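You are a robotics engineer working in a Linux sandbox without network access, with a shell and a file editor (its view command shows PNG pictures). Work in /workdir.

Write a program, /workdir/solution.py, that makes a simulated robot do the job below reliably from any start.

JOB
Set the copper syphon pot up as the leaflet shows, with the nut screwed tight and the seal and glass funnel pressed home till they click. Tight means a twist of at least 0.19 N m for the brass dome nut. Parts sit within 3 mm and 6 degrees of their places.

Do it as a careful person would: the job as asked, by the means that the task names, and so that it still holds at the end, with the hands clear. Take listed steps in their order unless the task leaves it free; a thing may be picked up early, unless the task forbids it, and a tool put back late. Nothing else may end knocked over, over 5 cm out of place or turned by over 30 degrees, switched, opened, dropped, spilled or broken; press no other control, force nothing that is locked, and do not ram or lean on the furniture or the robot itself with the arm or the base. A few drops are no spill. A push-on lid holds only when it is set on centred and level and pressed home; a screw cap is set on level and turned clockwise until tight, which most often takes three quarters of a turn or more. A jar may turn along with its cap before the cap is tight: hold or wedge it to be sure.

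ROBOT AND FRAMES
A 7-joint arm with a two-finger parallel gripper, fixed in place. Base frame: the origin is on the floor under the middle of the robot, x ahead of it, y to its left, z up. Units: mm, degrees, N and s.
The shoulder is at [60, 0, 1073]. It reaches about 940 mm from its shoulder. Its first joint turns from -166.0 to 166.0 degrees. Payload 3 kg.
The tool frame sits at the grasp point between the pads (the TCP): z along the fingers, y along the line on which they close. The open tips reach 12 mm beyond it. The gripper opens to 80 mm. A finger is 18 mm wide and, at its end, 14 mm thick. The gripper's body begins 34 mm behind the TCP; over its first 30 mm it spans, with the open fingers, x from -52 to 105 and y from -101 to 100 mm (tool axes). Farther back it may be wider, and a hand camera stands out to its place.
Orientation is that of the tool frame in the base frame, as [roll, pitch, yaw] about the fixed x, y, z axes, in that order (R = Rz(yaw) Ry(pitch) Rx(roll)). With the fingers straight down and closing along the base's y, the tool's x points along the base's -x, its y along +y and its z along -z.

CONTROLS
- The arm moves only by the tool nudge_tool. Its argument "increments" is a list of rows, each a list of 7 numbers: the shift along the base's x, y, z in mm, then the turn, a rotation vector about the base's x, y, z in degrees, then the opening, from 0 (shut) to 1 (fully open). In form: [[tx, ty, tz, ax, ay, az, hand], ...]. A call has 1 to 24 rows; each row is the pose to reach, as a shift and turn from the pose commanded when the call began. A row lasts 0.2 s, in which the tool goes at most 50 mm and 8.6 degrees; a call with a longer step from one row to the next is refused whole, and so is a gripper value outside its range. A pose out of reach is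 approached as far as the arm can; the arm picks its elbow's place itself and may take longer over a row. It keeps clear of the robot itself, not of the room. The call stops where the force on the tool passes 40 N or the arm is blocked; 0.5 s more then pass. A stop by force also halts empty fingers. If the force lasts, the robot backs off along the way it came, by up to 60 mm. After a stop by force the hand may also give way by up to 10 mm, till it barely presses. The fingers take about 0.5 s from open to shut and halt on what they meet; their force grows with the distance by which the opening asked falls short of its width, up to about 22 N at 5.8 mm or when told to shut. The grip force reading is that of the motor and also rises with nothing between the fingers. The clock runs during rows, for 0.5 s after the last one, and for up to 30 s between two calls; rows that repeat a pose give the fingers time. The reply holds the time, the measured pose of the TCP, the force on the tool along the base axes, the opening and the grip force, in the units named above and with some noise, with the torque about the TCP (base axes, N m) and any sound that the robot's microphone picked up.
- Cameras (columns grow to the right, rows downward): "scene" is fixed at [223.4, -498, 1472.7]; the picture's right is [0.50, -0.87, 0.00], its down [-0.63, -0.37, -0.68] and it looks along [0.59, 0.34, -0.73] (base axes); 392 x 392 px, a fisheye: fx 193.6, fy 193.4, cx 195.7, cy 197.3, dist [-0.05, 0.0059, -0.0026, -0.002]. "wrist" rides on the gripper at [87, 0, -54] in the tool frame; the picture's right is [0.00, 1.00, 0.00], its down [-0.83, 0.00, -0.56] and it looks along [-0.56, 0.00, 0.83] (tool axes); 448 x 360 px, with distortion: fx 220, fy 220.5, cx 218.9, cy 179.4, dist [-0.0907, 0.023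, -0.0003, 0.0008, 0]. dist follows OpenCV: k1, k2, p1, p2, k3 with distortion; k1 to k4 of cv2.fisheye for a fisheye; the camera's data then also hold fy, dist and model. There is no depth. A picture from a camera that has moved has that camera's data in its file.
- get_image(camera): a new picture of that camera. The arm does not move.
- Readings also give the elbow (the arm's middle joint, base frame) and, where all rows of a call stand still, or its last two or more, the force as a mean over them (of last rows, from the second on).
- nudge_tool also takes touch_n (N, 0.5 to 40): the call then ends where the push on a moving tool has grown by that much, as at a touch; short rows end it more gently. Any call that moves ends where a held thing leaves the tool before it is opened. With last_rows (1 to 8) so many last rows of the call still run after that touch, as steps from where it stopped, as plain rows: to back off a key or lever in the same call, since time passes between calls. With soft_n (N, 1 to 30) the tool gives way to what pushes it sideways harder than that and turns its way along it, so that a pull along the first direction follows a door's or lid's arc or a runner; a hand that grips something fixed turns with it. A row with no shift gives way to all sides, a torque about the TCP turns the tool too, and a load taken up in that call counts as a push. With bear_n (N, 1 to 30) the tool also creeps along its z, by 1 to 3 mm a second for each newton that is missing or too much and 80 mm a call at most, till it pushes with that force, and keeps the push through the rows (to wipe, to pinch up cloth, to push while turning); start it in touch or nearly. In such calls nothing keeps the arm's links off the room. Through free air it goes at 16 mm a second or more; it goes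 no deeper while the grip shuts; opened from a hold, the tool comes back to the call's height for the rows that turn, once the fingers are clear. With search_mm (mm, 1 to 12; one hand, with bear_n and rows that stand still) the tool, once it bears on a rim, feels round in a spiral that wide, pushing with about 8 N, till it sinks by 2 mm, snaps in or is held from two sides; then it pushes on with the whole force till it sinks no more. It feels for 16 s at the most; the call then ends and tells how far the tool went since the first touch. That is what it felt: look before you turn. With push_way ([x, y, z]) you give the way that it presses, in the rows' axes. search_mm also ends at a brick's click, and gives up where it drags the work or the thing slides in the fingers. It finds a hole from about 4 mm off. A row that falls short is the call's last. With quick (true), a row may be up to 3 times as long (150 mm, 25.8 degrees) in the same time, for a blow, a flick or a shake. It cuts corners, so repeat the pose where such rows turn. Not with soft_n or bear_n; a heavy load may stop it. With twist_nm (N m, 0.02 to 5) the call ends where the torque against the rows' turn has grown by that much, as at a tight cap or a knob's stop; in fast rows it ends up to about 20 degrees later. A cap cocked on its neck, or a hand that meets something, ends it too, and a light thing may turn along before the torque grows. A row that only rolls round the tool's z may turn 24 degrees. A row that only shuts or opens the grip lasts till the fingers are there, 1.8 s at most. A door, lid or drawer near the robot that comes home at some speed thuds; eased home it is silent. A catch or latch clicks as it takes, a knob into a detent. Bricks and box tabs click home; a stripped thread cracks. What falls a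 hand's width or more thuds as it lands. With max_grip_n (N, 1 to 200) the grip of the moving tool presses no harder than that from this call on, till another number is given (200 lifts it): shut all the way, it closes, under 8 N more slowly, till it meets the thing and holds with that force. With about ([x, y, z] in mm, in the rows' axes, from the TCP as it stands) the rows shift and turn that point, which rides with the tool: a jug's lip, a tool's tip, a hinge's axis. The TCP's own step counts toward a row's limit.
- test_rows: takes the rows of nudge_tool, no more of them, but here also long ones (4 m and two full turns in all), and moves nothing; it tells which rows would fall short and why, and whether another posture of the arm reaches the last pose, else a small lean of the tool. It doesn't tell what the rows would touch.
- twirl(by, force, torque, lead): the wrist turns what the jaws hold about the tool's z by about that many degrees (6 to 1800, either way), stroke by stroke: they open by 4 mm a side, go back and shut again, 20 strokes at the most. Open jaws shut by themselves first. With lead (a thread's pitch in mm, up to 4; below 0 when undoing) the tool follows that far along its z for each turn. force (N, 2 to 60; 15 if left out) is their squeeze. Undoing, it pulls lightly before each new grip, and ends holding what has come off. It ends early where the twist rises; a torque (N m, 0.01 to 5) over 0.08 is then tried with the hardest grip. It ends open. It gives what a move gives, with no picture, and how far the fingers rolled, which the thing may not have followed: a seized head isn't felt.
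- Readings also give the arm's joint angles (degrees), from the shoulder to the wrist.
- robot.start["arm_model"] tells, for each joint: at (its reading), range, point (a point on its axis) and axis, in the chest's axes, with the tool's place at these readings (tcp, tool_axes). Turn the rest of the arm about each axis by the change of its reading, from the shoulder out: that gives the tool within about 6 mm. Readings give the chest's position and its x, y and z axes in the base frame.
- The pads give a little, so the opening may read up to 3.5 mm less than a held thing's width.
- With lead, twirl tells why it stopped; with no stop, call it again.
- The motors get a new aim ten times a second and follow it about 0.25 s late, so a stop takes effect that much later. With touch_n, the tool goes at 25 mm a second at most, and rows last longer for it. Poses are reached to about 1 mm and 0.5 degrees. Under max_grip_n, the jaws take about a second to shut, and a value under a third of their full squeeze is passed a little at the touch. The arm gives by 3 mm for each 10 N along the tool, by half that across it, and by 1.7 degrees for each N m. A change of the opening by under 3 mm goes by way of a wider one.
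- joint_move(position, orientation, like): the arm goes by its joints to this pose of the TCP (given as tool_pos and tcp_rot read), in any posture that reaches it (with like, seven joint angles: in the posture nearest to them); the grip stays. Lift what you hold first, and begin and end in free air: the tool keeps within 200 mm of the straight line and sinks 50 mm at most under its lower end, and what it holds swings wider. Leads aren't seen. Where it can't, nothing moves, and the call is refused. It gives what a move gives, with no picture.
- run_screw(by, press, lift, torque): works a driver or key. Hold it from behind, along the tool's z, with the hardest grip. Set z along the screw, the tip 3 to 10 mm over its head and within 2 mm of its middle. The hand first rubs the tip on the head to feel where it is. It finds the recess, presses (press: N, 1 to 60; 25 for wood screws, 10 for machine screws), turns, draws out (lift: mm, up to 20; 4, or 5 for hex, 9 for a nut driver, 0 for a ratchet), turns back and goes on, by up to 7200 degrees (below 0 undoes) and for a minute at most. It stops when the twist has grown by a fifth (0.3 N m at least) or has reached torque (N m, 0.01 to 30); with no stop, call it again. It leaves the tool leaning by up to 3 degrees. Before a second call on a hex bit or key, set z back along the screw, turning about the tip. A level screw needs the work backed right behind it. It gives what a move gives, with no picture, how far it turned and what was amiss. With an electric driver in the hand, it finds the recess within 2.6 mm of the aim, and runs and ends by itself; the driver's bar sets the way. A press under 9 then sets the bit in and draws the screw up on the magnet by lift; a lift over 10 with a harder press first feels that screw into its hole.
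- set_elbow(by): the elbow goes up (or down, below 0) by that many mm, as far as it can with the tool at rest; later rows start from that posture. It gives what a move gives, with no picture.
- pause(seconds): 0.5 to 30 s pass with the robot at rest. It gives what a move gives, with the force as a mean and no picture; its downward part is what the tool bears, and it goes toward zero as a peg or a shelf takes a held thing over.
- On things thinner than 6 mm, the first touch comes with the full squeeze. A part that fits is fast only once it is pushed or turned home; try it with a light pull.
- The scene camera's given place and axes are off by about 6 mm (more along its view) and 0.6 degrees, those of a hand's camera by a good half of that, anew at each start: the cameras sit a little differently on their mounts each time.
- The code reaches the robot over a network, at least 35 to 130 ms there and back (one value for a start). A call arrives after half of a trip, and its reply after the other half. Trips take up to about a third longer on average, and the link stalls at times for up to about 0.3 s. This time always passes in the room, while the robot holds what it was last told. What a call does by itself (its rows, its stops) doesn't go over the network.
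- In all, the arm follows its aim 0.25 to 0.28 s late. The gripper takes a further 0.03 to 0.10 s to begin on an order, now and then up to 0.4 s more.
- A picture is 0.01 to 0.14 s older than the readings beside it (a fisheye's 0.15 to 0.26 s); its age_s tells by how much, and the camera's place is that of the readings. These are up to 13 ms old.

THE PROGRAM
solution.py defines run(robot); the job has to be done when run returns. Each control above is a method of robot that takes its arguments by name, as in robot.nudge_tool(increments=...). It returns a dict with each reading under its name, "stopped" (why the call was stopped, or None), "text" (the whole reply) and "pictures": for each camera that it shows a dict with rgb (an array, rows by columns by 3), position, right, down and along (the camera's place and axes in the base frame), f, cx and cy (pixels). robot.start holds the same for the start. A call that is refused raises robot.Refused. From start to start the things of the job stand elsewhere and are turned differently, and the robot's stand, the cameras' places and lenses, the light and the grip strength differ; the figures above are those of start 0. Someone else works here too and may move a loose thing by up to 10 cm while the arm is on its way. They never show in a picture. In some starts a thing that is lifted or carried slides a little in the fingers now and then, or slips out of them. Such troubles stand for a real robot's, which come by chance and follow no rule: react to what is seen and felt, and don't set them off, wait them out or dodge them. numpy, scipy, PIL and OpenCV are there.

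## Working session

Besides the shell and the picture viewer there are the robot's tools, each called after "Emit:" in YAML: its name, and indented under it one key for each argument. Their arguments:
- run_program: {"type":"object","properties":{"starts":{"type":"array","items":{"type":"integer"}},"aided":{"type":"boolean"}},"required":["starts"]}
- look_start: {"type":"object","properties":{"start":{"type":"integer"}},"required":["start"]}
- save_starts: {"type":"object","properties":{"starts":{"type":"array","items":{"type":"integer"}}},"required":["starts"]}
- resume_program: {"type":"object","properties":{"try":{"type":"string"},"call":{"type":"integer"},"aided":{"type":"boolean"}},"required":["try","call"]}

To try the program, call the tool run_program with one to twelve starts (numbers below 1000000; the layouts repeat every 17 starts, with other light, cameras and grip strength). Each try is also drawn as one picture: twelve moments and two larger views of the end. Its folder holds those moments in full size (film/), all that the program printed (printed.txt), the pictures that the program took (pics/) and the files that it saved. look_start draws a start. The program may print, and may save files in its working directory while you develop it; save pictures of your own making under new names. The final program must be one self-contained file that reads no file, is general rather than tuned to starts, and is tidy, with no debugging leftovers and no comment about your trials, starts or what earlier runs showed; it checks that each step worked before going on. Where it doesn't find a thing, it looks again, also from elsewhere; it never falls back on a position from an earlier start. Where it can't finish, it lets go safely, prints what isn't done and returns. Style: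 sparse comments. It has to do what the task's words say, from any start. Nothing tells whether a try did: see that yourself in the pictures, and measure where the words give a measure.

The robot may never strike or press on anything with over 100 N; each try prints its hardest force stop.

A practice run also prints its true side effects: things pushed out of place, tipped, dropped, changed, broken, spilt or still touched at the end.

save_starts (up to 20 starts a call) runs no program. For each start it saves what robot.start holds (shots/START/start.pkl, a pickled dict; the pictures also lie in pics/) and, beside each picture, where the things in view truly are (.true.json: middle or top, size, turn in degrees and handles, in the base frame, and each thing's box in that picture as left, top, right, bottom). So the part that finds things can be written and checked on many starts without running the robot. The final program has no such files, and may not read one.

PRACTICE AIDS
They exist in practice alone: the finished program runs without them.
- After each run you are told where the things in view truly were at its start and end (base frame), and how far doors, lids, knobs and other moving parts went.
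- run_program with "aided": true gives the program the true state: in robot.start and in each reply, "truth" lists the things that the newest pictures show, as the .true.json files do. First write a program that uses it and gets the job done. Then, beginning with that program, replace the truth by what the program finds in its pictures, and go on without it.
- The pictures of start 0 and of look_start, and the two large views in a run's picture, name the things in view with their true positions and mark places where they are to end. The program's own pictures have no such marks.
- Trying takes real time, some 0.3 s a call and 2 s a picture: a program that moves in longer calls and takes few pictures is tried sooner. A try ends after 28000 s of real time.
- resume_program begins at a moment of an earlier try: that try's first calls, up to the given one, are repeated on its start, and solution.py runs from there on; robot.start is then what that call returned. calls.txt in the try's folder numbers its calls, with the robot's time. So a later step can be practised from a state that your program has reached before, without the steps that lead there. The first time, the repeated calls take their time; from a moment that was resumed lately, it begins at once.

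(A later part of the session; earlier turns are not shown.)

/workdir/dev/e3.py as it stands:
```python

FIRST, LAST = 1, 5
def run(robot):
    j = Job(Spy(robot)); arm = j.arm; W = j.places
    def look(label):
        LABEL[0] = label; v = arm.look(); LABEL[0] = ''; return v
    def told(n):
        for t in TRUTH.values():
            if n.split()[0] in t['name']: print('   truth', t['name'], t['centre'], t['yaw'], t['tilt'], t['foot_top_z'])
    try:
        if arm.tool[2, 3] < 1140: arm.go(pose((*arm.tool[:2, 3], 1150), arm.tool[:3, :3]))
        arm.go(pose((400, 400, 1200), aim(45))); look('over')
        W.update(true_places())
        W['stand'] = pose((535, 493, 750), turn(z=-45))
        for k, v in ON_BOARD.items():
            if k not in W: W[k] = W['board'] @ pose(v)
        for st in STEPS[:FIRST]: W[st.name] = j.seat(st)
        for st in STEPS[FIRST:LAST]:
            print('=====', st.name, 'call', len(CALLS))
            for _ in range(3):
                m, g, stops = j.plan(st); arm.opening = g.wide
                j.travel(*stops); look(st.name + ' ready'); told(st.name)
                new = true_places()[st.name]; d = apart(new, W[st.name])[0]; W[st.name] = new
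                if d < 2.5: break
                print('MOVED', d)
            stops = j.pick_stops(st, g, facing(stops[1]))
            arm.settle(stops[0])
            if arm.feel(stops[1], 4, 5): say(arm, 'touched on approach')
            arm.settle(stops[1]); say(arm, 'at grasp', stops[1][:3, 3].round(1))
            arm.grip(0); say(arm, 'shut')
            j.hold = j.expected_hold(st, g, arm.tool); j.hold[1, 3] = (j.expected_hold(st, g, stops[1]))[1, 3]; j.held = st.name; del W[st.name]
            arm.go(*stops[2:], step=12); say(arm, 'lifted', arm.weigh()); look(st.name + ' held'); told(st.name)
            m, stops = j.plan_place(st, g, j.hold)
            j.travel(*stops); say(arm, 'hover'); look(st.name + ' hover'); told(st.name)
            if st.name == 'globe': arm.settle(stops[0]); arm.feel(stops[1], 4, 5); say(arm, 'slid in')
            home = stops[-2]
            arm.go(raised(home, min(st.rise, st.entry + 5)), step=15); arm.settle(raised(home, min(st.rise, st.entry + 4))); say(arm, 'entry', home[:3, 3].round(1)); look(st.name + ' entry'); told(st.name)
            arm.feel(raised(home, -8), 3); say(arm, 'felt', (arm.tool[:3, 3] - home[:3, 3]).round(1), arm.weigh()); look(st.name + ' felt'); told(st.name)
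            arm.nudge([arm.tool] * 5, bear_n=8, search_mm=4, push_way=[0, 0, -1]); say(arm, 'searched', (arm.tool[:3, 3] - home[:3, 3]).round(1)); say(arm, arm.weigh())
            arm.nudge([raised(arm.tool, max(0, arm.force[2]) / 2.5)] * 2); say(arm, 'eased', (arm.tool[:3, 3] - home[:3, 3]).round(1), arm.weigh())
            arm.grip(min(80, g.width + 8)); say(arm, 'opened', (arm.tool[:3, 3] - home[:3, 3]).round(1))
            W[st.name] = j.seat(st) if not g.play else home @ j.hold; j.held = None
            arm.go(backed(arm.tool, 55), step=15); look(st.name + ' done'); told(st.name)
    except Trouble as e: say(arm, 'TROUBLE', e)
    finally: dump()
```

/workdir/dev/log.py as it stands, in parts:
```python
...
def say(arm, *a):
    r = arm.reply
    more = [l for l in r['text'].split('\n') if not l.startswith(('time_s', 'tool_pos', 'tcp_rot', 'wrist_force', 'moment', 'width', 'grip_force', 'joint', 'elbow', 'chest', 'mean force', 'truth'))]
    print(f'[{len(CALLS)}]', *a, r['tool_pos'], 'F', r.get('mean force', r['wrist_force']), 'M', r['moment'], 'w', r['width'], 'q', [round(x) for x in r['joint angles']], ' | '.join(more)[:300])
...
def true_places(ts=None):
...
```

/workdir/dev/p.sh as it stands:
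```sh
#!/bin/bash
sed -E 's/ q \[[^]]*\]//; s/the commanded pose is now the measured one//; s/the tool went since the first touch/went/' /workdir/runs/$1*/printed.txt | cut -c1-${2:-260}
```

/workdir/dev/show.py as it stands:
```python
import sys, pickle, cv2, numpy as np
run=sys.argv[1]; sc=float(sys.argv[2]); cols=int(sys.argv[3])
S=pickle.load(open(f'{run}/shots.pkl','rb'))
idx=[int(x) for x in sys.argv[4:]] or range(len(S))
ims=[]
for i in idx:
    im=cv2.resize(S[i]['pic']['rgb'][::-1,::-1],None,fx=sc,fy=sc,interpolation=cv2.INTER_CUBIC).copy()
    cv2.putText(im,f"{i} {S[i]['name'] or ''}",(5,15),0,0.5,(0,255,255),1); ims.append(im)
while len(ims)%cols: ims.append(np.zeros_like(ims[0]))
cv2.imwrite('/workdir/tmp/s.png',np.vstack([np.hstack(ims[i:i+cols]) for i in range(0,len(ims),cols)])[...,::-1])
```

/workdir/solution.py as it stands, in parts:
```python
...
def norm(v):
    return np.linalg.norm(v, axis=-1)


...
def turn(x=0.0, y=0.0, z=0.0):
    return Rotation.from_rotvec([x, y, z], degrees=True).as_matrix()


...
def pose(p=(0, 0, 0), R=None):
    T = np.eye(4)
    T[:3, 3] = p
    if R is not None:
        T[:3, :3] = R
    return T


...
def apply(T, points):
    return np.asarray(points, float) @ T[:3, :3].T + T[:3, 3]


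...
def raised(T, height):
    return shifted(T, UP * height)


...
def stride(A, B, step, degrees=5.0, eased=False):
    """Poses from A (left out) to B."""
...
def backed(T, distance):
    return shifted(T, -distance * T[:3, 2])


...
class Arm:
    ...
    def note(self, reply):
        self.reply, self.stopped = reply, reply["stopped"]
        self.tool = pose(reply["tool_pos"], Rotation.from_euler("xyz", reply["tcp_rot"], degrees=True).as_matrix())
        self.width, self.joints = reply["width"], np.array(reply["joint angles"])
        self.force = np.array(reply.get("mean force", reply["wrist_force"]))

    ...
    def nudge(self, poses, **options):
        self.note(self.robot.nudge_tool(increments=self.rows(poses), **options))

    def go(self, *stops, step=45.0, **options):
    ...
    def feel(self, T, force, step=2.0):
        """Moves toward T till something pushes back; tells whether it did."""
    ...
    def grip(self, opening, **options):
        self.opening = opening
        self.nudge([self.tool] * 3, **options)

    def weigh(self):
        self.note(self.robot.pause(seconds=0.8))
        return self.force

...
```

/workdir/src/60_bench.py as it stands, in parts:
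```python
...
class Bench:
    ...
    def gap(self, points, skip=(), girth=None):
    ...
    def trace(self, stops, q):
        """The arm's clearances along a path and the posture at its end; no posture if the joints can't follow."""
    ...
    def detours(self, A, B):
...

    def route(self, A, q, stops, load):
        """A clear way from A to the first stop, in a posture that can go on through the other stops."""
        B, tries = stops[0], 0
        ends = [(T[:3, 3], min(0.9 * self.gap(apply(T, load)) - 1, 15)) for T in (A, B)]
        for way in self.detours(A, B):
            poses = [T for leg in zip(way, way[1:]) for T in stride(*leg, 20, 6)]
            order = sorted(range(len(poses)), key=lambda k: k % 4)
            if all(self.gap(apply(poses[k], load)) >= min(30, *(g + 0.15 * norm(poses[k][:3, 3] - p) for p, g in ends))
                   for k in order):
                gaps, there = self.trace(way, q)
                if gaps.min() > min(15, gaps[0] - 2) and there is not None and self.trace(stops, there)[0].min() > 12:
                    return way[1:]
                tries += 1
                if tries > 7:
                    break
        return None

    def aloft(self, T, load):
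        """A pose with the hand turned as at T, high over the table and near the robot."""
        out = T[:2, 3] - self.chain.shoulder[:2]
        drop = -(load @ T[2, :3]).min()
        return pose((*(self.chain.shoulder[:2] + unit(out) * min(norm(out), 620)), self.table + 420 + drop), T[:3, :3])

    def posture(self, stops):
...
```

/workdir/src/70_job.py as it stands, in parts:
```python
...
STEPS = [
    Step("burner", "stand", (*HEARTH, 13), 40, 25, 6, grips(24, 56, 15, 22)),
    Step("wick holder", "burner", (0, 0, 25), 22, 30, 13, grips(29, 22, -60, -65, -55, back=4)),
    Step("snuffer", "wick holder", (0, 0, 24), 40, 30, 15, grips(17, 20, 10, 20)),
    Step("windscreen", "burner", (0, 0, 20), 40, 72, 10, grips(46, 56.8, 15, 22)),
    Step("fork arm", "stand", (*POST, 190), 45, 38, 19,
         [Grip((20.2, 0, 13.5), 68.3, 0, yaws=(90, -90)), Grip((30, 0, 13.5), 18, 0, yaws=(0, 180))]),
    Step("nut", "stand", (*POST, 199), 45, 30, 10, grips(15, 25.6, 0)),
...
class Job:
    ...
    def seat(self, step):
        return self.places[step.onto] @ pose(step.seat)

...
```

```bash
cd /workdir; python - <<'E'
s=open('src/70_job.py').read()
s=s.replace('(0, 0, 25), 22, 30, 13','(0, 0, 24), 22, 30, 13').replace('"burner", (0, 0, 20), 40, 72, 10','"burner", (0, 0, 24), 40, 68, 8')
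open('src/70_job.py','w').write(s)
s=open('dev/e3.py').read()
s=s.replace("FIRST, LAST = 1, 5","TODO = [4]").replace("        for st in STEPS[:FIRST]: W[st.name] = j.seat(st)\n","").replace("STEPS[FIRST:LAST]","[STEPS[k] for k in TODO]")
a=s.index("            arm.nudge([arm.tool] * 5, bear_n=8"); b=s.index("            arm.grip(min(80")
s=s[:a]+'''            rel = lambda: (arm.tool[:3, 3] - home[:3, 3]).round(1)
            if rel()[2] > 3 and st.name in ('fork arm', ):
                arm.nudge([arm.tool] * 5, bear_n=8, search_mm=3, push_way=[0, 0, -1]); say(arm, 'searched', rel())
            for f in PUSH.get(st.name, ()):
                arm.nudge([arm.tool] * 10, bear_n=f, push_way=[0, 0, -1]); say(arm, 'bear', f, rel()); look(st.name + ' bear'); told(st.name)
            for _ in range(5):
                if arm.weigh()[2] < 1: break
                arm.nudge([raised(arm.tool, arm.force[2] / 3.5)] * 3); say(arm, 'eased', rel())
'''+s[b:]
s=s.replace("def run(","PUSH = {'fork arm': (10, 20), 'seal': (8, 15, 25), 'funnel': (8, 15, 25)}\ndef run(")
s=s.replace("            W[st.name] = j.seat(st) if","            look(st.name + ' open'); told(st.name)\n            W[st.name] = j.seat(st) if")
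open('dev/e3.py','w').write(s)
E
cat src/[1-7]*.py dev/log.py dev/e3.py > solution.py
```

```text
(no output)
```

Emit:
run_program:
  starts: [0]
  aided: true

```text
start 0: the program ran to its end; ended at 60 s after 47 calls; force stops 0; side effects: none; picture: runs/014_start0/film.png
truly, at the start (base frame, mm): copper spirit burner middle [637.0, 396.0, 769.0], turned -35.0 degrees; white wick holder middle [415.0, 712.0, 775.0], turned -25.0 degrees; steel snuffer middle [492.0, 338.0, 761.0], turned -68.0 degrees; steel windscreen middle [672.0, 263.0, 777.0], turned -36.0 degrees; copper fork arm middle [318.0, 610.0, 754.0], turned -32.0 degrees; collared glass globe middle [491.0, 700.0, 818.0], turned -25.0 degrees; white cloth filter middle [347.0, 750.0, 803.0], turned -25.0 degrees; copper syphon lid middle [757.0, 378.0, 764.0], turned -56.0 degrees; round handled stirrer middle [470.0, 763.0, 823.0], turned -25.0 degrees; brass dome nut middle [420.0, 578.0, 761.0], turned -54.0 degrees; red rubber seal middle [451.0, 400.0, 760.0], turned -37.0 degrees; small glass funnel middle [415.0, 771.0, 877.0], turned -25.0 degrees; walnut syphon stand middle [535.0, 493.0, 854.0], turned -45.0 degrees; beech drying board middle [442.0, 736.0, 810.0], turned -25.0 degrees
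truly, at the end (base frame, mm): copper spirit burner middle [637.0, 396.0, 769.0], turned -35.0 degrees; white wick holder middle [415.0, 712.0, 775.0], turned -25.0 degrees; steel snuffer middle [492.0, 338.0, 761.0], turned -68.0 degrees; steel windscreen middle [672.0, 263.0, 777.0], turned -36.0 degrees; copper fork arm middle [524.0, 504.0, 936.0], turned -45.0 degrees; collared glass globe middle [491.0, 700.0, 818.0], turned -25.0 degrees; white cloth filter middle [347.0, 750.0, 803.0], turned -25.0 degrees; copper syphon lid middle [757.0, 378.0, 764.0], turned -56.0 degrees; round handled stirrer middle [470.0, 763.0, 823.0], turned -25.0 degrees; brass dome nut middle [420.0, 578.0, 761.0], turned -54.0 degrees; red rubber seal middle [451.0, 400.0, 760.0], turned -37.0 degrees; small glass funnel middle [415.0, 771.0, 877.0], turned -25.0 degrees; walnut syphon stand middle [535.0, 493.0, 854.0], turned -45.0 degrees; beech drying board middle [442.0, 736.0, 810.0], turned -25.0 degrees; leaflet middle [855.0, 519.0, 883.0], turned -47.0 degrees; vacuum flask middle [679.0, 834.0, 876.0], turned -45.0 degrees
===== fork arm call 3
   truth copper fork arm [318.0, 610.0, 754.0] -32.0 0 [750.0, 759.0]
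[13] at grasp [298.4 622.2 763.5] [298.5, 622.5, 763.4] F [-0.2, -0.1, 0.0] M [0.0, 0.0, 0.0] w 80.1 q [73, 46, -4, 98, 5, 36, 8] 
[14] shut [298.7, 622.7, 763.3] F [0.13, -0.04, 0.25] M [0.03, 0.05, 0.03] w 67.6 q [73, 46, -4, 97, 5, 36, 8] 
[16] lifted [ 0.04  0.2  -1.22] [298.5, 621.6, 810.2] F [0.04, 0.2, -1.22] M [0.0, 0.0, 0.01] w 67.6 q [73, 41, -5, 100, 5, 40, 8] 
   truth copper fork arm [318.0, 610.0, 801.0] -32.0 0 [797.0, 806.0]
[18] hover [509.5, 518.5, 990.2] F [0.6, 0.2, -0.9] M [0.04, 0.02, -0.01] w 67.6 q [60, 29, -14, 91, 7, 61, 0] 
   truth copper fork arm [526.0, 502.0, 982.0] -45.0 0 [977.0, 986.0]
[25] entry [508.7 520.1 953.3] [508.7, 520.5, 976.1] F [0.4, 0.0, -0.9] M [0.02, 0.03, 0.01] w 67.6 q [60, 30, -13, 91, 8, 59, 0] 
   truth copper fork arm [525.0, 504.0, 967.0] -45.0 0 [962.0, 972.0]
[28] felt [-0.2 -0.8  0.2] [0.19 0.31 0.24] [508.5, 519.3, 953.5] F [0.19, 0.31, 0.24] M [0.03, 0.07, -0.02] w 67.6 q [60, 31, -13, 93, 8, 57, 0] 
   truth copper fork arm [525.0, 503.0, 945.0] -45.0 0 [940.0, 949.0]
[30] bear 10 [-0.1 -0.8  0. ] [508.6, 519.3, 953.3] F [-1.6, -1.58, 7.6] M [0.05, 0.23, 0.02] w 67.6 q [60, 31, -12, 93, 8, 57, 0] 
   truth copper fork arm [525.0, 503.0, 944.0] -45.0 0 [940.0, 949.0]
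[32] bear 20 [ 0.5 -0.  -5.9] [509.2, 520.1, 947.4] F [-2.92, -1.1, 15.67] M [0.1, 0.13, 0.02] w 67.6 q [60, 32, -12, 93, 8, 56, 0] 
   truth copper fork arm [525.0, 504.0, 942.0] -44.0 5 [932.0, 951.0]
[35] eased [ 0.5  0.1 -5.8] [509.2, 520.2, 947.5] F [-0.39, 1.33, 9.67] M [0.02, 0.08, -0.06] w 67.6 q [60, 32, -12, 93, 8, 56, 0] 
[37] eased [ 0.6  0.1 -5.8] [509.3, 520.2, 947.5] F [-1.44, 1.18, 5.38] M [0.06, 0.04, -0.01] w 67.6 q [60, 32, -12, 93, 8, 56, 0] 
[39] eased [ 0.5 -0.  -5.7] [509.2, 520.1, 947.6] F [-1.01, 2.63, 2.12] M [0.03, 0.04, -0.04] w 67.6 q [60, 32, -12, 93, 8, 56, 0] 
[41] eased [ 0.5 -0.1 -5.7] [509.2, 520.0, 947.6] F [-1.75, 2.28, 2.42] M [0.04, 0.06, -0.03] w 67.6 q [60, 32, -12, 93, 8, 56, 0] 
[43] eased [ 0.4 -0.2 -5.7] [509.1, 519.9, 947.6] F [-0.95, 2.85, 0.6] M [0.0, 0.04, -0.06] w 67.6 q [60, 32, -12, 93, 7, 56, 0] 
[44] opened [ 0.8 -1.1 -5.7] [509.5, 519.0, 947.6] F [-0.02, 0.33, 0.21] M [0.04, 0.0, 0.03] w 76.6 q [60, 32, -12, 93, 7, 56, 0] 
   truth copper fork arm [524.0, 504.0, 936.0] -45.0 16 [915.0, 957.0]
   truth copper fork arm [524.0, 504.0, 936.0] -45.0 16 [915.0, 957.0]
```

```bash
cd /workdir; python - <<'E'
s=open('dev/e3.py').read()
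s=s.replace("TODO = [4]","TODO = [4, 5]").replace("'fork arm': (10, 20),","'nut': (5, 8),")
s=s.replace("            for _ in range(5):\n                if arm.weigh()","""            if st.name == 'nut':
                told('fork')
                arm.nudge([pose(arm.tool[:3, 3], turn(z=-15 * k) @ arm.tool[:3, :3]) for k in range(1, 9)], bear_n=6); say(arm, 'turned', rel()); look('nut turned'); told('nut'); told('fork')
            for _ in range(5):
                if arm.weigh()""")
s=s.replace("            arm.grip(min(80","""            if st.name == 'nut':
                for _ in range(4):
                    arm.note(arm.robot.twirl(by=720, force=20, torque=0.26, lead=1.25)); say(arm, 'twirl', rel(), arm.reply['tcp_rot']); look('nut twirl'); told('nut'); told('fork'); told('stand')
            arm.grip(min(80""")
open('dev/e3.py','w').write(s)
E
cat src/[1-7]*.py dev/log.py dev/e3.py > solution.py
```

```text
(no output)
```

Emit:
run_program:
  starts: [0]
  aided: true

```text
start 0: the program ran to its end; ended at 46 s after 30 calls; force stops 0; side effects: none; picture: runs/015_start0/film.png
truly, at the start (base frame, mm): copper spirit burner middle [637.0, 396.0, 769.0], turned -35.0 degrees; white wick holder middle [415.0, 712.0, 775.0], turned -25.0 degrees; steel snuffer middle [492.0, 338.0, 761.0], turned -68.0 degrees; steel windscreen middle [672.0, 263.0, 777.0], turned -36.0 degrees; copper fork arm middle [318.0, 610.0, 754.0], turned -32.0 degrees; collared glass globe middle [491.0, 700.0, 818.0], turned -25.0 degrees; white cloth filter middle [347.0, 750.0, 803.0], turned -25.0 degrees; copper syphon lid middle [757.0, 378.0, 764.0], turned -56.0 degrees; round handled stirrer middle [470.0, 763.0, 823.0], turned -25.0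 degrees; brass dome nut middle [420.0, 578.0, 761.0], turned -54.0 degrees; red rubber seal middle [451.0, 400.0, 760.0], turned -37.0 degrees; small glass funnel middle [415.0, 771.0, 877.0], turned -25.0 degrees; walnut syphon stand middle [535.0, 493.0, 854.0], turned -45.0 degrees; beech drying board middle [442.0, 736.0, 810.0], turned -25.0 degrees
truly, at the end (base frame, mm): copper spirit burner middle [637.0, 396.0, 769.0], turned -35.0 degrees; white wick holder middle [415.0, 712.0, 775.0], turned -25.0 degrees; steel snuffer middle [492.0, 338.0, 761.0], turned -68.0 degrees; steel windscreen middle [672.0, 263.0, 777.0], turned -36.0 degrees; copper fork arm middle [524.0, 504.0, 936.0], turned -45.0 degrees; collared glass globe middle [491.0, 700.0, 818.0], turned -25.0 degrees; white cloth filter middle [347.0, 750.0, 803.0], turned -25.0 degrees; copper syphon lid middle [757.0, 378.0, 764.0], turned -56.0 degrees; round handled stirrer middle [470.0, 763.0, 823.0], turned -25.0 degrees; brass dome nut middle [420.0, 578.0, 761.0], turned -54.0 degrees; red rubber seal middle [451.0, 400.0, 760.0], turned -37.0 degrees; small glass funnel middle [415.0, 771.0, 877.0], turned -25.0 degrees; walnut syphon stand middle [535.0, 493.0, 854.0], turned -45.0 degrees
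===== fork arm call 3
   truth copper fork arm [324.0, 548.0, 755.0] -36.0 0 [750.0, 759.0]
MOVED 59.99133527222317
   truth copper fork arm [326.0, 532.0, 754.0] -34.0 0 [750.0, 759.0]
MOVED 17.274212645336714
   truth copper fork arm [326.0, 532.0, 754.0] -34.0 0 [750.0, 759.0]
[11] at grasp [306.9 544.9 763.5] [306.9, 544.6, 762.9] F [-0.7, 0.7, 0.7] M [0.03, -0.01, 0.01] w 80.1 q [70, 38, -4, 114, 6, 28, 5] 
[12] shut [307.3, 544.7, 763.0] F [-0.05, -0.01, 0.26] M [-0.07, -0.18, -0.05] w 67.7 q [70, 38, -4, 114, 6, 28, 5] 
[14] lifted [-0.05 -0.04 -1.28] [306.9, 544.0, 808.3] F [-0.05, -0.04, -1.28] M [0.02, 0.02, 0.0] w 67.7 q [71, 32, -5, 116, 5, 32, 6] 
   truth copper fork arm [326.0, 531.0, 800.0] -34.0 0 [795.0, 805.0]
[16] hover [507.2, 521.3, 992.3] F [-0.3, 0.2, -1.0] M [0.02, 0.02, -0.03] w 67.7 q [60, 29, -13, 91, 7, 61, 0] 
   truth copper fork arm [523.0, 505.0, 984.0] -45.0 0 [979.0, 988.0]
[18] entry [508.4 519.7 953. ] [508.1, 519.6, 975.6] F [0.8, 0.2, -1.6] M [-0.01, 0.03, -0.01] w 67.7 q [60, 30, -13, 91, 8, 60, 0] 
   truth copper fork arm [524.0, 503.0, 967.0] -45.0 0 [962.0, 972.0]
[21] felt [1.3 0.3 7. ] [-0.63 -0.53 -0.3 ] [509.7, 520.0, 959.9] F [-0.63, -0.53, -0.3] M [0.04, 0.03, 0.02] w 67.7 q [60, 31, -13, 92, 8, 58, 0] 
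   truth copper fork arm [526.0, 503.0, 951.0] -45.0 0 [947.0, 956.0]
[23] searched [ 0.6 -0.2 -0.2] [509.0, 519.5, 952.8] F [-2.07, -0.89, 4.2] M [0.02, -0.01, -0.03] w 67.7 q [59, 31, -12, 93, 8, 56, -1] the tool went since the first touch: [-0.9, -0.4, -7.0] | stopped in row 5: it sank and bears again, or is held from two sides; the commanded pose is now the measured one
[25] opened [ 0.6 -0.2 -0.2] [509.0, 519.5, 952.8] F [-0.07, 0.0, -0.07] M [0.02, -0.03, 0.02] w 76.7 q [59, 31, -12, 93, 8, 56, -1] 
   truth copper fork arm [524.0, 504.0, 936.0] -45.0 16 [915.0, 957.0]
   truth copper fork arm [524.0, 504.0, 936.0] -45.0 16 [915.0, 957.0]
===== nut call 28
[30] TROUBLE no clear way [387.6, 526.2, 1181.9] F [0.2, 0.1, 0.3] M [-0.02, -0.01, 0.01] w 43.6 q [59, 11, 0, 88, 0, 81, 48]
```

```bash
cd /workdir; dev/p.sh 015 420 | sed -n '/== nut/,$p'; python dev/show.py runs/015_start0 1 4 8 9 10 11 12 13 14 15 16 17 19 21
```

```text
===== nut call 28
[30] TROUBLE no clear way [387.6, 526.2, 1181.9] F [0.2, 0.1, 0.3] M [-0.02, -0.01, 0.01] w 43.6 Traceback (most recent call last):
  File "/workdir/dev/show.py", line 7, in <module>
    im=cv2.resize(S[i]['pic']['rgb'][::-1,::-1],None,fx=sc,fy=sc,interpolation=cv2.INTER_CUBIC).copy()
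                  ~^^^
IndexError: list index out of range
```

View /workdir/tmp/s.png

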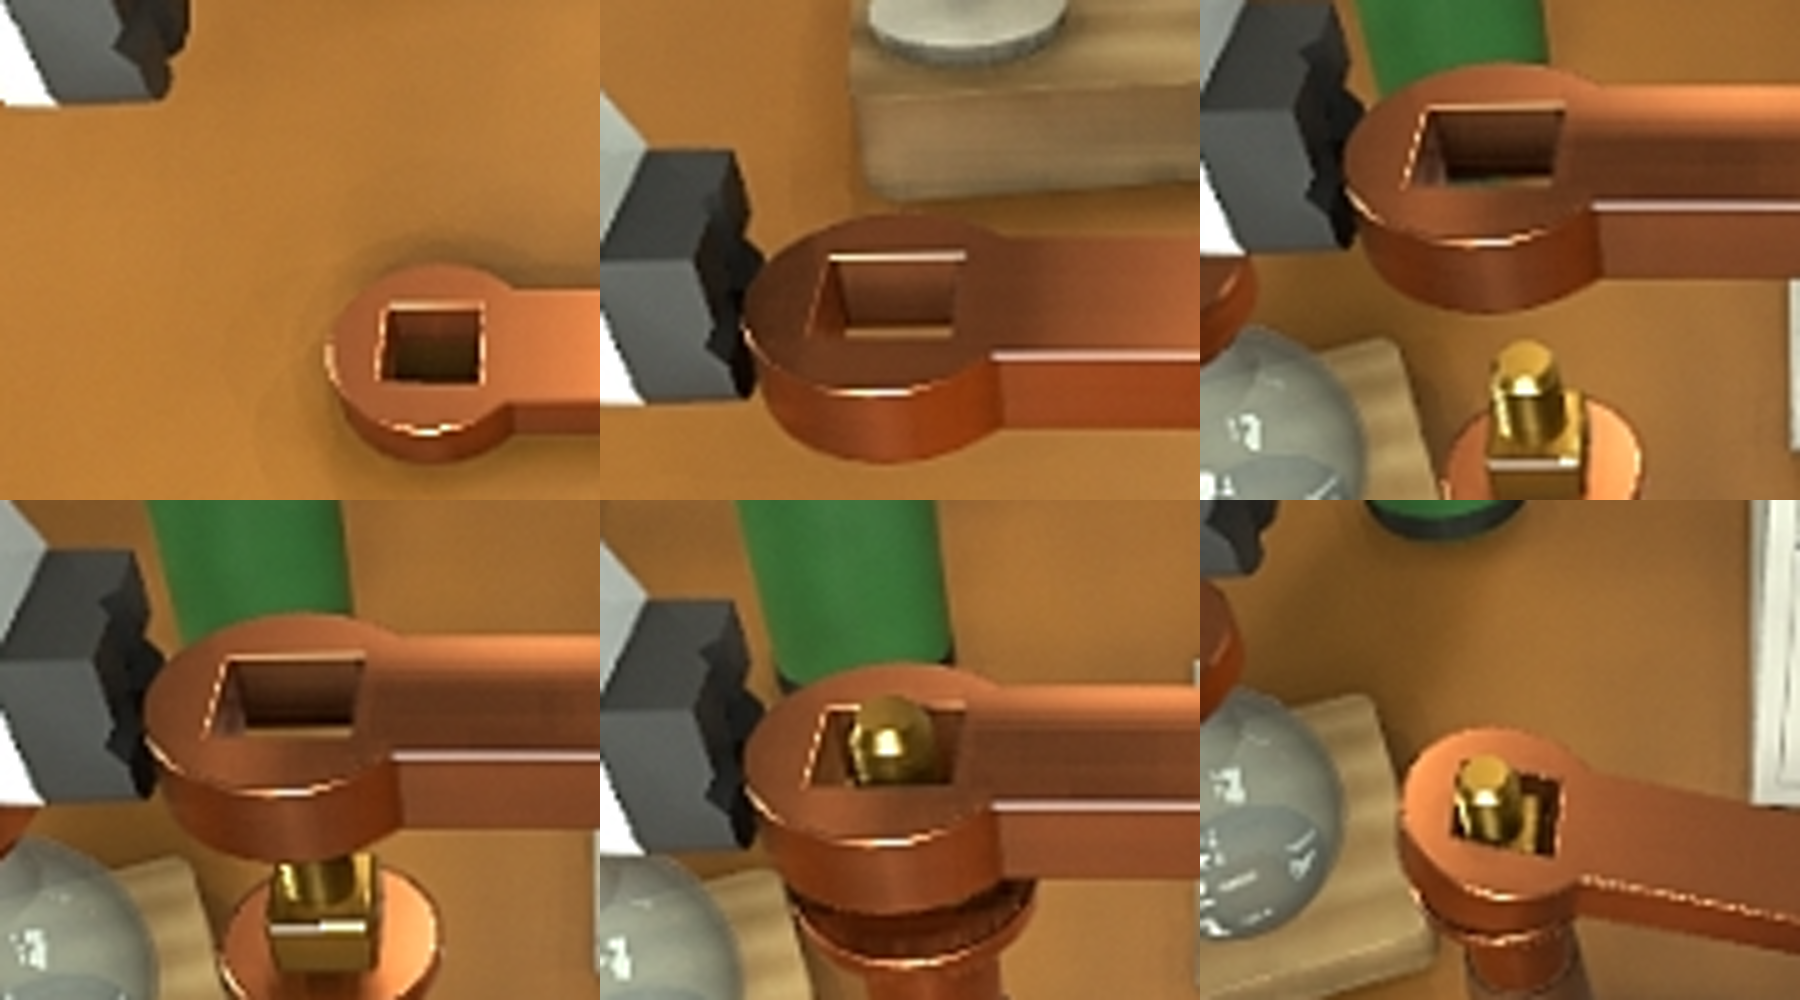

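```bash
cd /workdir; python - <<'E'
s=open('src/60_bench.py').read()
a=s.index("    def route("); b=s.index("    def aloft")
s=s[:a]+'''    def route(self, A, q, stops, load):
        """A clear way from A to the first stop, in a posture that can go on through the other stops."""
        ends = [(T[:3, 3], 0.9 * self.gap(apply(T, load)) - 1) for T in (A, stops[0])]
        gaps = {}

        def clear(T, margin):
            key = T.round(3).tobytes()
            if key not in gaps:
                gaps[key] = self.gap(apply(T, load))
            return gaps[key] >= min(margin, *(gap + 0.1 * norm(T[:3, 3] - p) for p, gap in ends))

        ways, tries = self.detours(A, stops[0]), 0
        for margin, way in itertools.product((28, 14, 6), ways):
            if all(clear(T, margin) for leg in zip(way, way[1:]) for T in stride(*leg, 18, 6)[::-1]):
                room, there = self.trace(way, q)
                if there is not None and room.min() > min(15, room[0] - 2) and self.trace(stops, there)[0].min() > 12:
                    return way[1:]
                tries += 1
                if tries > 9:
                    break
        return None

'''+s[b:]
open('src/60_bench.py','w').write(s)
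E
cat src/[1-7]*.py dev/log.py dev/e3.py > solution.py
```

```text
(no output)
```

Emit:
run_program:
  starts: [0]
  aided: true

```text
start 0: the program ran to its end; ended at 265 s after 88 calls; force stops 0; side effects: none; picture: runs/016_start0/film.png
truly, at the start (base frame, mm): copper spirit burner middle [637.0, 396.0, 769.0], turned -35.0 degrees; white wick holder middle [415.0, 712.0, 775.0], turned -25.0 degrees; steel snuffer middle [492.0, 338.0, 761.0], turned -68.0 degrees; steel windscreen middle [672.0, 263.0, 777.0], turned -36.0 degrees; copper fork arm middle [318.0, 610.0, 754.0], turned -32.0 degrees; collared glass globe middle [491.0, 700.0, 818.0], turned -25.0 degrees; white cloth filter middle [347.0, 750.0, 803.0], turned -25.0 degrees; copper syphon lid middle [757.0, 378.0, 764.0], turned -56.0 degrees; round handled stirrer middle [470.0, 763.0, 823.0], turned -25.0 degrees; brass dome nut middle [420.0, 578.0, 761.0], turned -54.0 degrees; red rubber seal middle [451.0, 400.0, 760.0], turned -37.0 degrees; small glass funnel middle [415.0, 771.0, 877.0], turned -25.0 degrees; walnut syphon stand middle [535.0, 493.0, 854.0], turned -45.0 degrees; beech drying board middle [442.0, 736.0, 810.0], turned -25.0 degrees
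truly, at the end (base frame, mm): copper spirit burner middle [637.0, 396.0, 769.0], turned -35.0 degrees; white wick holder middle [415.0, 712.0, 775.0], turned -25.0 degrees; steel snuffer middle [492.0, 338.0, 761.0], turned -68.0 degrees; steel windscreen middle [672.0, 263.0, 777.0], turned -36.0 degrees; copper fork arm middle [524.0, 504.0, 944.0], turned -47.0 degrees; collared glass globe middle [491.0, 700.0, 818.0], turned -25.0 degrees; white cloth filter middle [347.0, 750.0, 803.0], turned -25.0 degrees; copper syphon lid middle [757.0, 378.0, 764.0], turned -56.0 degrees; round handled stirrer middle [470.0, 763.0, 823.0], turned -25.0 degrees; brass dome nut middle [494.0, 535.0, 960.0], turned -42.0 degrees; red rubber seal middle [451.0, 400.0, 760.0], turned -37.0 degrees; small glass funnel middle [415.0, 771.0, 877.0], turned -25.0 degrees; walnut syphon stand middle [535.0, 494.0, 854.0], turned -45.0 degrees; beech drying board middle [442.0, 736.0, 810.0], turned -25.0 degrees; flask cup middle [679.0, 834.0, 982.0], turned -45.0 degrees; vacuum flask middle [679.0, 834.0, 876.0], turned -45.0 degrees
 -0.03, 0.01] w 24.9 q [74, 33, -29, 91, 18, 60, 117] 
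[77] twirl [0.3 0.3 5.2] [179.2, 0.0, -77.2] [494.3, 534.4, 969.3] F [-0.06, 0.14, -0.02] M [0.01, 0.03, 0.02] w 39.0 q [34, 32, 20, 90, -12, 60, -45] fingers rolled: 720.0 | strokes: 6
   truth brass dome nut [494.0, 534.0, 965.0] -141.0 0 [954.0, 976.0]
   truth walnut syphon stand [535.0, 493.0, 854.0] -45.0 0 [750.0, 959.0]
   truth copper fork arm [525.0, 504.0, 939.0] -45.0 11 [923.0, 954.0]
   truth walnut syphon stand [535.0, 493.0, 854.0] -45.0 0 [750.0, 959.0]
[79] twirl [0.4 0.2 2.2] [178.5, 0.3, -77.8] [494.4, 534.3, 966.3] F [-0.04, -0.1, -0.22] M [0.04, 0.01, -0.02] w 38.9 q [30, 33, 25, 90, -14, 61, -44] fingers rolled: 720.0 | strokes: 6
   truth brass dome nut [494.0, 534.0, 962.0] -138.0 0 [951.0, 973.0]
   truth walnut syphon stand [535.0, 493.0, 854.0] -45.0 0 [750.0, 959.0]
   truth copper fork arm [524.0, 504.0, 942.0] -46.0 5 [932.0, 952.0]
   truth walnut syphon stand [535.0, 493.0, 854.0] -45.0 0 [750.0, 959.0]
[81] twirl [ 0.3  0.5 -0.8] [178.8, -0.9, -143.1] [494.3, 534.6, 963.3] F [0.0, -0.21, 0.02] M [-0.02, 0.0, 0.01] w 40.1 q [38, 32, 15, 91, -8, 59, 18] fingers rolled: 630.0 | strokes: 6 | stopped: the twist at the wrist rose to the torque asked for
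   truth brass dome nut [494.0, 535.0, 960.0] -40.0 0 [949.0, 971.0]
   truth walnut syphon stand [535.0, 494.0, 854.0] -45.0 0 [750.0, 959.0]
   truth copper fork arm [524.0, 504.0, 944.0] -47.0 0 [940.0, 949.0]
   truth walnut syphon stand [535.0, 494.0, 854.0] -45.0 0 [750.0, 959.0]
[83] twirl [ 0.1  0.4 -0.8] [178.8, -0.9, -147.5] [494.1, 534.5, 963.3] F [0.0, -0.07, 0.03] M [0.01, -0.01, 0.05] w 39.0 q [39, 32, 15, 91, -7, 59, 22] fingers rolled: 1.0 | strokes: 2 | stopped: the twist at the wrist rose to the torque asked for
   truth brass dome nut [494.0, 535.0, 960.0] -42.0 0 [949.0, 971.0]
   truth walnut syphon stand [535.0, 494.0, 854.0] -45.0 0 [750.0, 959.0]
   truth copper fork arm [524.0, 504.0, 944.0] -47.0 0 [940.0, 949.0]
   truth walnut syphon stand [535.0, 494.0, 854.0] -45.0 0 [750.0, 959.0]
[85] opened [ 0.1  0.4 -0.8] [494.1, 534.5, 963.3] F [-0.09, -0.17, -0.03] M [0.03, -0.04, 0.01] w 33.9 q [39, 32, 15, 91, -7, 59, 22] 
   truth brass dome nut [494.0, 535.0, 960.0] -42.0 0 [949.0, 971.0]
   truth walnut syphon stand [535.0, 494.0, 854.0] -45.0 0 [750.0, 959.0]
   truth brass dome nut [494.0, 535.0, 960.0] -42.0 0 [949.0, 971.0]
   truth walnut syphon stand [535.0, 494.0, 854.0] -45.0 0 [750.0, 959.0]
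```

```bash
cd /workdir; dev/p.sh 016 420 | sed -n '/== nut/,$p'; python dev/show.py runs/016_start0 1 4 8 9 10 11 12 13 14 15 16 17 19 21
```

```text
===== nut call 31
   truth brass dome nut [420.0, 578.0, 761.0] -54.0 0 [750.0, 772.0]
   truth walnut syphon stand [535.0, 493.0, 854.0] -45.0 0 [750.0, 959.0]
[44] at grasp [420. 578. 765.] [420.2, 577.4, 765.5] F [-0.2, 0.4, 1.1] M [0.0, 0.03, 0.0] w 43.9 
[45] shut [420.2, 577.5, 765.1] F [0.29, -0.29, 0.28] M [0.0, 0.01, -0.01] w 24.9 
[47] lifted [-0.19 -0.08 -0.56] [419.6, 578.4, 811.6] F [-0.19, -0.08, -0.56] M [0.02, 0.01, -0.01] w 24.9 
   truth brass dome nut [419.0, 578.0, 808.0] -55.0 0 [797.0, 819.0]
   truth walnut syphon stand [535.0, 493.0, 854.0] -45.0 0 [750.0, 959.0]
[50] hover [494.4, 534.7, 993.4] F [0.3, 0.4, 0.0] M [0.0, 0.02, -0.01] w 24.9 
   truth brass dome nut [494.0, 534.0, 990.0] -21.0 0 [978.0, 1001.0]
   truth walnut syphon stand [535.0, 493.0, 854.0] -45.0 0 [750.0, 959.0]
[57] entry [494.  534.1 964.1] [494.9, 535.3, 978.2] F [-0.1, -0.1, -0.6] M [0.01, 0.0, 0.0] w 24.9 
   truth brass dome nut [495.0, 535.0, 974.0] -21.0 0 [963.0, 985.0]
   truth walnut syphon stand [535.0, 493.0, 854.0] -45.0 0 [750.0, 959.0]
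[60] felt [0.4 0.1 7.3] [ 0.22 -0.06 -0.13] [494.4, 534.2, 971.4] F [0.22, -0.06, -0.13] M [0.02, 0.0, 0.03] w 24.9 
   truth brass dome nut [494.0, 534.0, 967.0] -21.0 0 [956.0, 978.0]
   truth walnut syphon stand [535.0, 493.0, 854.0] -45.0 0 [750.0, 959.0]
[62] bear 5 [0.4 0.1 7.3] [494.4, 534.2, 971.4] F [-0.92, -1.24, 3.96] M [0.0, 0.04, 0.01] w 24.9 
   truth brass dome nut [494.0, 534.0, 967.0] -21.0 0 [956.0, 978.0]
   truth walnut syphon stand [535.0, 493.0, 854.0] -45.0 0 [750.0, 959.0]
[64] bear 8 [0.4 0.2 7.3] [494.4, 534.3, 971.4] F [-1.89, -2.23, 7.01] M [0.0, 0.01, 0.02] w 24.9 
   truth brass dome nut [494.0, 534.0, 967.0] -21.0 0 [956.0, 978.0]
   truth walnut syphon stand [535.0, 493.0, 854.0] -45.0 0 [750.0, 959.0]
   truth copper fork arm [524.0, 504.0, 936.0] -45.0 16 [916.0, 957.0]
[66] turned [ 0.3 -0.5  7. ] [494.3, 533.6, 971.1] F [-0.5, -1.7, 5.3] M [-0.07, 0.06, 0.02] w 24.9 
   truth brass dome nut [494.0, 534.0, 967.0] -141.0 0 [956.0, 978.0]
   truth walnut syphon stand [535.0, 493.0, 854.0] -45.0 0 [750.0, 959.0]
   truth copper fork arm [524.0, 504.0, 936.0] -45.0 16 [916.0, 957.0]
[69] eased [ 0.3 -0.4  7. ] [494.3, 533.7, 971.1] F [-0.52, -0.92, 3.3] M [-0.04, 0.05, -0.04] w 24.9 
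[71] eased [ 0.3 -0.4  7. ] [494.3, 533.7, 971.1] F [-0.4, -2.78, 3.35] M [0.0, 0.08, -0.02] w 24.9 
[73] eased [ 0.3 -0.4  7. ] [494.3, 533.7, 971.1] F [0.58, -2.61, 1.59] M [0.01, 0.02, -0.03] w 24.9 
[75] eased [ 0.3 -0.4  7. ] [494.3, 533.7, 971.1] F [1.49, -2.28, -1.88] M [0.04, -0.03, 0.01] w 24.9 
[77] twirl [0.3 0.3 5.2] [179.2, 0.0, -77.2] [494.3, 534.4, 969.3] F [-0.06, 0.14, -0.02] M [0.01, 0.03, 0.02] w 39.0 fingers rolled: 720.0 | strokes: 6
   truth brass dome nut [494.0, 534.0, 965.0] -141.0 0 [954.0, 976.0]
   truth walnut syphon stand [535.0, 493.0, 854.0] -45.0 0 [750.0, 959.0]
   truth copper fork arm [525.0, 504.0, 939.0] -45.0 11 [923.0, 954.0]
   truth walnut syphon stand [535.0, 493.0, 854.0] -45.0 0 [750.0, 959.0]
[79] twirl [0.4 0.2 2.2] [178.5, 0.3, -77.8] [494.4, 534.3, 966.3] F [-0.04, -0.1, -0.22] M [0.04, 0.01, -0.02] w 38.9 fingers rolled: 720.0 | strokes: 6
   truth brass dome nut [494.0, 534.0, 962.0] -138.0 0 [951.0, 973.0]
   truth walnut syphon stand [535.0, 493.0, 854.0] -45.0 0 [750.0, 959.0]
   truth copper fork arm [524.0, 504.0, 942.0] -46.0 5 [932.0, 952.0]
   truth walnut syphon stand [535.0, 493.0, 854.0] -45.0 0 [750.0, 959.0]
[81] twirl [ 0.3  0.5 -0.8] [178.8, -0.9, -143.1] [494.3, 534.6, 963.3] F [0.0, -0.21, 0.02] M [-0.02, 0.0, 0.01] w 40.1 fingers rolled: 630.0 | strokes: 6 | stopped: the twist at the wrist rose to the torque asked for
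   truth brass dome nut [494.0, 535.0, 960.0] -40.0 0 [949.0, 971.0]
   truth walnut syphon stand [535.0, 494.0, 854.0] -45.0 0 [750.0, 959.0]
   truth copper fork arm [524.0, 504.0, 944.0] -47.0 0 [940.0, 949.0]
   truth walnut syphon stand [535.0, 494.0, 854.0] -45.0 0 [750.0, 959.0]
[83] twirl [ 0.1  0.4 -0.8] [178.8, -0.9, -147.5] [494.1, 534.5, 963.3] F [0.0, -0.07, 0.03] M [0.01, -0.01, 0.05] w 39.0 fingers rolled: 1.0 | strokes: 2 | stopped: the twist at the wrist rose to the torque asked for
   truth brass dome nut [494.0, 535.0, 960.0] -42.0 0 [949.0, 971.0]
   truth walnut syphon stand [535.0, 494.0, 854.0] -45.0 0 [750.0, 959.0]
   truth copper fork arm [524.0, 504.0, 944.0] -47.0 0 [940.0, 949.0]
   truth walnut syphon stand [535.0, 494.0, 854.0] -45.0 0 [750.0, 959.0]
[85] opened [ 0.1  0.4 -0.8] [494.1, 534.5, 963.3] F [-0.09, -0.17, -0.03] M [0.03, -0.04, 0.01] w 33.9 
   truth brass dome nut [494.0, 535.0, 960.0] -42.0 0 [949.0, 971.0]
   truth walnut syphon stand [535.0, 494.0, 854.0] -45.0 0 [750.0, 959.0]
   truth brass dome nut [494.0, 535.0, 960.0] -42.0 0 [949.0, 971.0]
   truth walnut syphon stand [535.0, 494.0, 854.0] -45.0 0 [750.0, 959.0]
```

View /workdir/runs/016_start0/film.png

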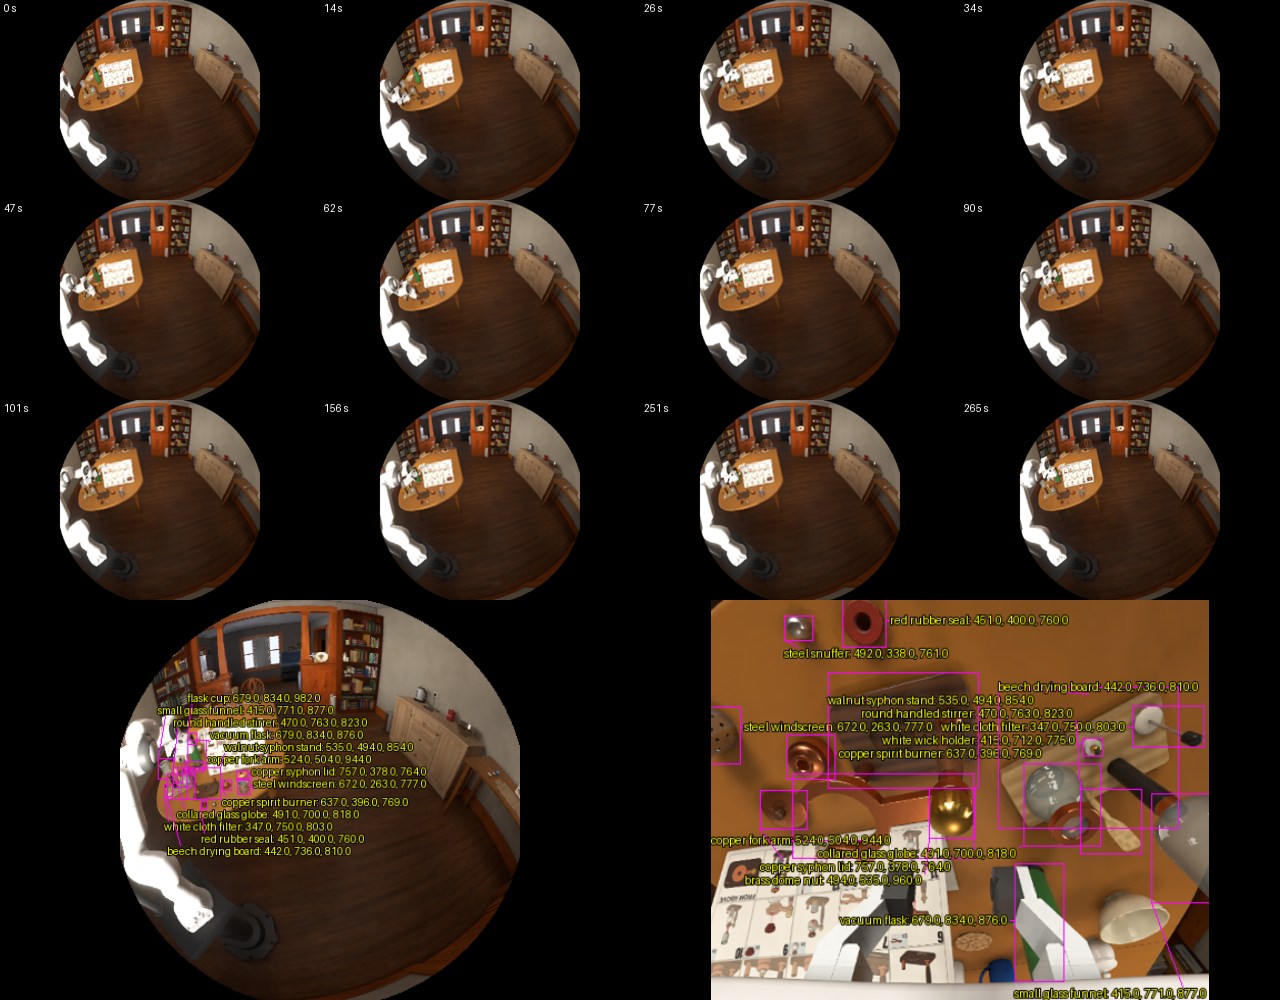

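```bash
cd /workdir; python - <<'E'
s=open('dev/e3.py').read()
s=s.replace("TODO = [4, 5]","TODO = range(4, 12)").replace("'nut': (5, 8),","'nut': (5,),")
s=s.replace("for _ in range(4):\n                    arm.note(arm.robot.twirl(by=720","for _ in range(2):\n                    arm.note(arm.robot.twirl(by=1700")
s=s.replace("if n.split()[0] in t['name']","if t['name'].endswith(n)").replace("told('fork')","told('arm')")
s=s.replace("look(st.name + ' done'); told(st.name)","look(st.name + ' done'); told(st.name)\n            if st.name != 'fork arm': W[st.name] = true_places()[st.name]\n            if st.name == 'nut': W['fork arm'] = true_places()['fork arm']")
s=s.replace("            for f in PUSH.get(st.name, ()):\n","            for f in PUSH.get(st.name, ()):\n                if 'click' in arm.reply['text']: break\n")
open('dev/e3.py','w').write(s)
E
cat src/[1-7]*.py dev/log.py dev/e3.py > solution.py
```

```text
(no output)
```

Emit:
run_program:
  starts: [0]
  aided: true

```text
start 0: the program ran to its end; ended at 23 s after 16 calls; force stops 1, the hardest at 40 N; side effects: none; picture: runs/017_start0/film.png
truly, at the start (base frame, mm): copper spirit burner middle [637.0, 396.0, 769.0], turned -35.0 degrees; white wick holder middle [415.0, 712.0, 775.0], turned -25.0 degrees; steel snuffer middle [492.0, 338.0, 761.0], turned -68.0 degrees; steel windscreen middle [672.0, 263.0, 777.0], turned -36.0 degrees; copper fork arm middle [318.0, 610.0, 754.0], turned -32.0 degrees; collared glass globe middle [491.0, 700.0, 818.0], turned -25.0 degrees; white cloth filter middle [347.0, 750.0, 803.0], turned -25.0 degrees; copper syphon lid middle [757.0, 378.0, 764.0], turned -56.0 degrees; round handled stirrer middle [470.0,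 763.0, 823.0], turned -25.0 degrees; brass dome nut middle [420.0, 578.0, 761.0], turned -54.0 degrees; red rubber seal middle [451.0, 400.0, 760.0], turned -37.0 degrees; small glass funnel middle [415.0, 771.0, 877.0], turned -25.0 degrees; walnut syphon stand middle [535.0, 493.0, 854.0], turned -45.0 degrees; beech drying board middle [442.0, 736.0, 810.0], turned -25.0 degrees
truly, at the end (base frame, mm): copper spirit burner middle [637.0, 396.0, 769.0], turned -35.0 degrees; steel windscreen middle [672.0, 263.0, 777.0], turned -36.0 degrees; copper fork arm middle [315.0, 609.0, 754.0], turned -35.0 degrees; collared glass globe middle [491.0, 700.0, 818.0], turned -25.0 degrees; white cloth filter middle [347.0, 750.0, 803.0], turned -25.0 degrees; copper syphon lid middle [757.0, 378.0, 764.0], turned -56.0 degrees; round handled stirrer middle [470.0, 763.0, 823.0], turned -25.0 degrees; brass dome nut middle [420.0, 578.0, 761.0], turned -54.0 degrees; red rubber seal middle [451.0, 400.0, 760.0], turned -37.0 degrees; small glass funnel middle [415.0, 771.0, 877.0], turned -25.0 degrees; beech drying board middle [442.0, 736.0, 810.0], turned -25.0 degrees; walnut syphon stand middle [535.0, 493.0, 854.0], turned -45.0 degrees; vacuum flask middle [679.0, 834.0, 876.0], turned -45.0 degrees
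===== fork arm call 3
   truth copper fork arm [318.0, 610.0, 754.0] -32.0 0 [750.0, 759.0]
[9] touched on approach [298.6, 621.3, 762.6] F [0.3, 0.2, 0.4] M [-0.06, -0.03, 0.02] w 80.1 q [73, 46, -4, 98, 5, 36, 8] stops so far: 1, the hardest at 40 N | stopped in row 12: the force on the tool passed its limit at 40 N (the readings are from after the stop); the commanded pose is now the measured one
[14] at grasp [298.4 622.2 763.5] [298.4, 622.2, 764.2] F [0.4, 0.1, 0.3] M [0.03, 0.0, 0.0] w 80.1 q [73, 46, -4, 98, 5, 36, 8] stops so far: 1, the hardest at 40 N
[15] shut [298.0, 622.2, 764.0] F [0.06, -0.01, 0.45] M [0.06, 0.07, 0.03] w 67.9 q [73, 46, -4, 97, 5, 37, 7] stops so far: 1, the hardest at 40 N
[16] TROUBLE the arm was stopped: stopped in row 6: the held thing left the tool; the commanded pose is now the measured one [299.2, 621.9, 809.6] F [-0.4, -0.7, 0.2] M [-0.01, 0.04, -0.03] w 0.0 q [73, 41, -5, 99, 4, 40, 9] stops so far: 1, the hardest at 40 N | stopped in row 6: the held thing left the tool; the commanded pose is now the measured one
```

```bash
cd /workdir; dev/p.sh 017 320 | sed -n '/== nut/,$p' | grep -v eased
```

```text
(no output)
```

```bash
cd /workdir; python - <<'E'
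s=open('dev/e3.py').read()
s=s.replace("if arm.feel(stops[1], 4, 5)","if arm.feel(backed(stops[1], 3), 4, 5)")
s=s.replace("        for st in [STEPS[k] for k in TODO]:\n","        def do(st):\n")
s=s.replace("    except Trouble as e: say(arm, 'TROUBLE', e)\n","""        for st in [STEPS[k] for k in TODO]:
            for _ in range(3):
                try: do(st); break
                except Trouble as e:
                    say(arm, 'TROUBLE', e)
                    if 'left the tool' not in str(e): return
                    j.held = None; arm.opening = 80; arm.go(raised(arm.tool, 40)); look('lost'); told(st.name); W[st.name] = true_places()[st.name]
    except Trouble as e: say(arm, 'TROUBLE', e)
""")
open('dev/e3.py','w').write(s)
E
sed -i 's/(20.2, 0, 13.5)/(20.2, 0, 14)/; s/(30, 0, 13.5)/(30, 0, 14)/' src/70_job.py
cat src/[1-7]*.py dev/log.py dev/e3.py > solution.py
```

```text
(no output)
```

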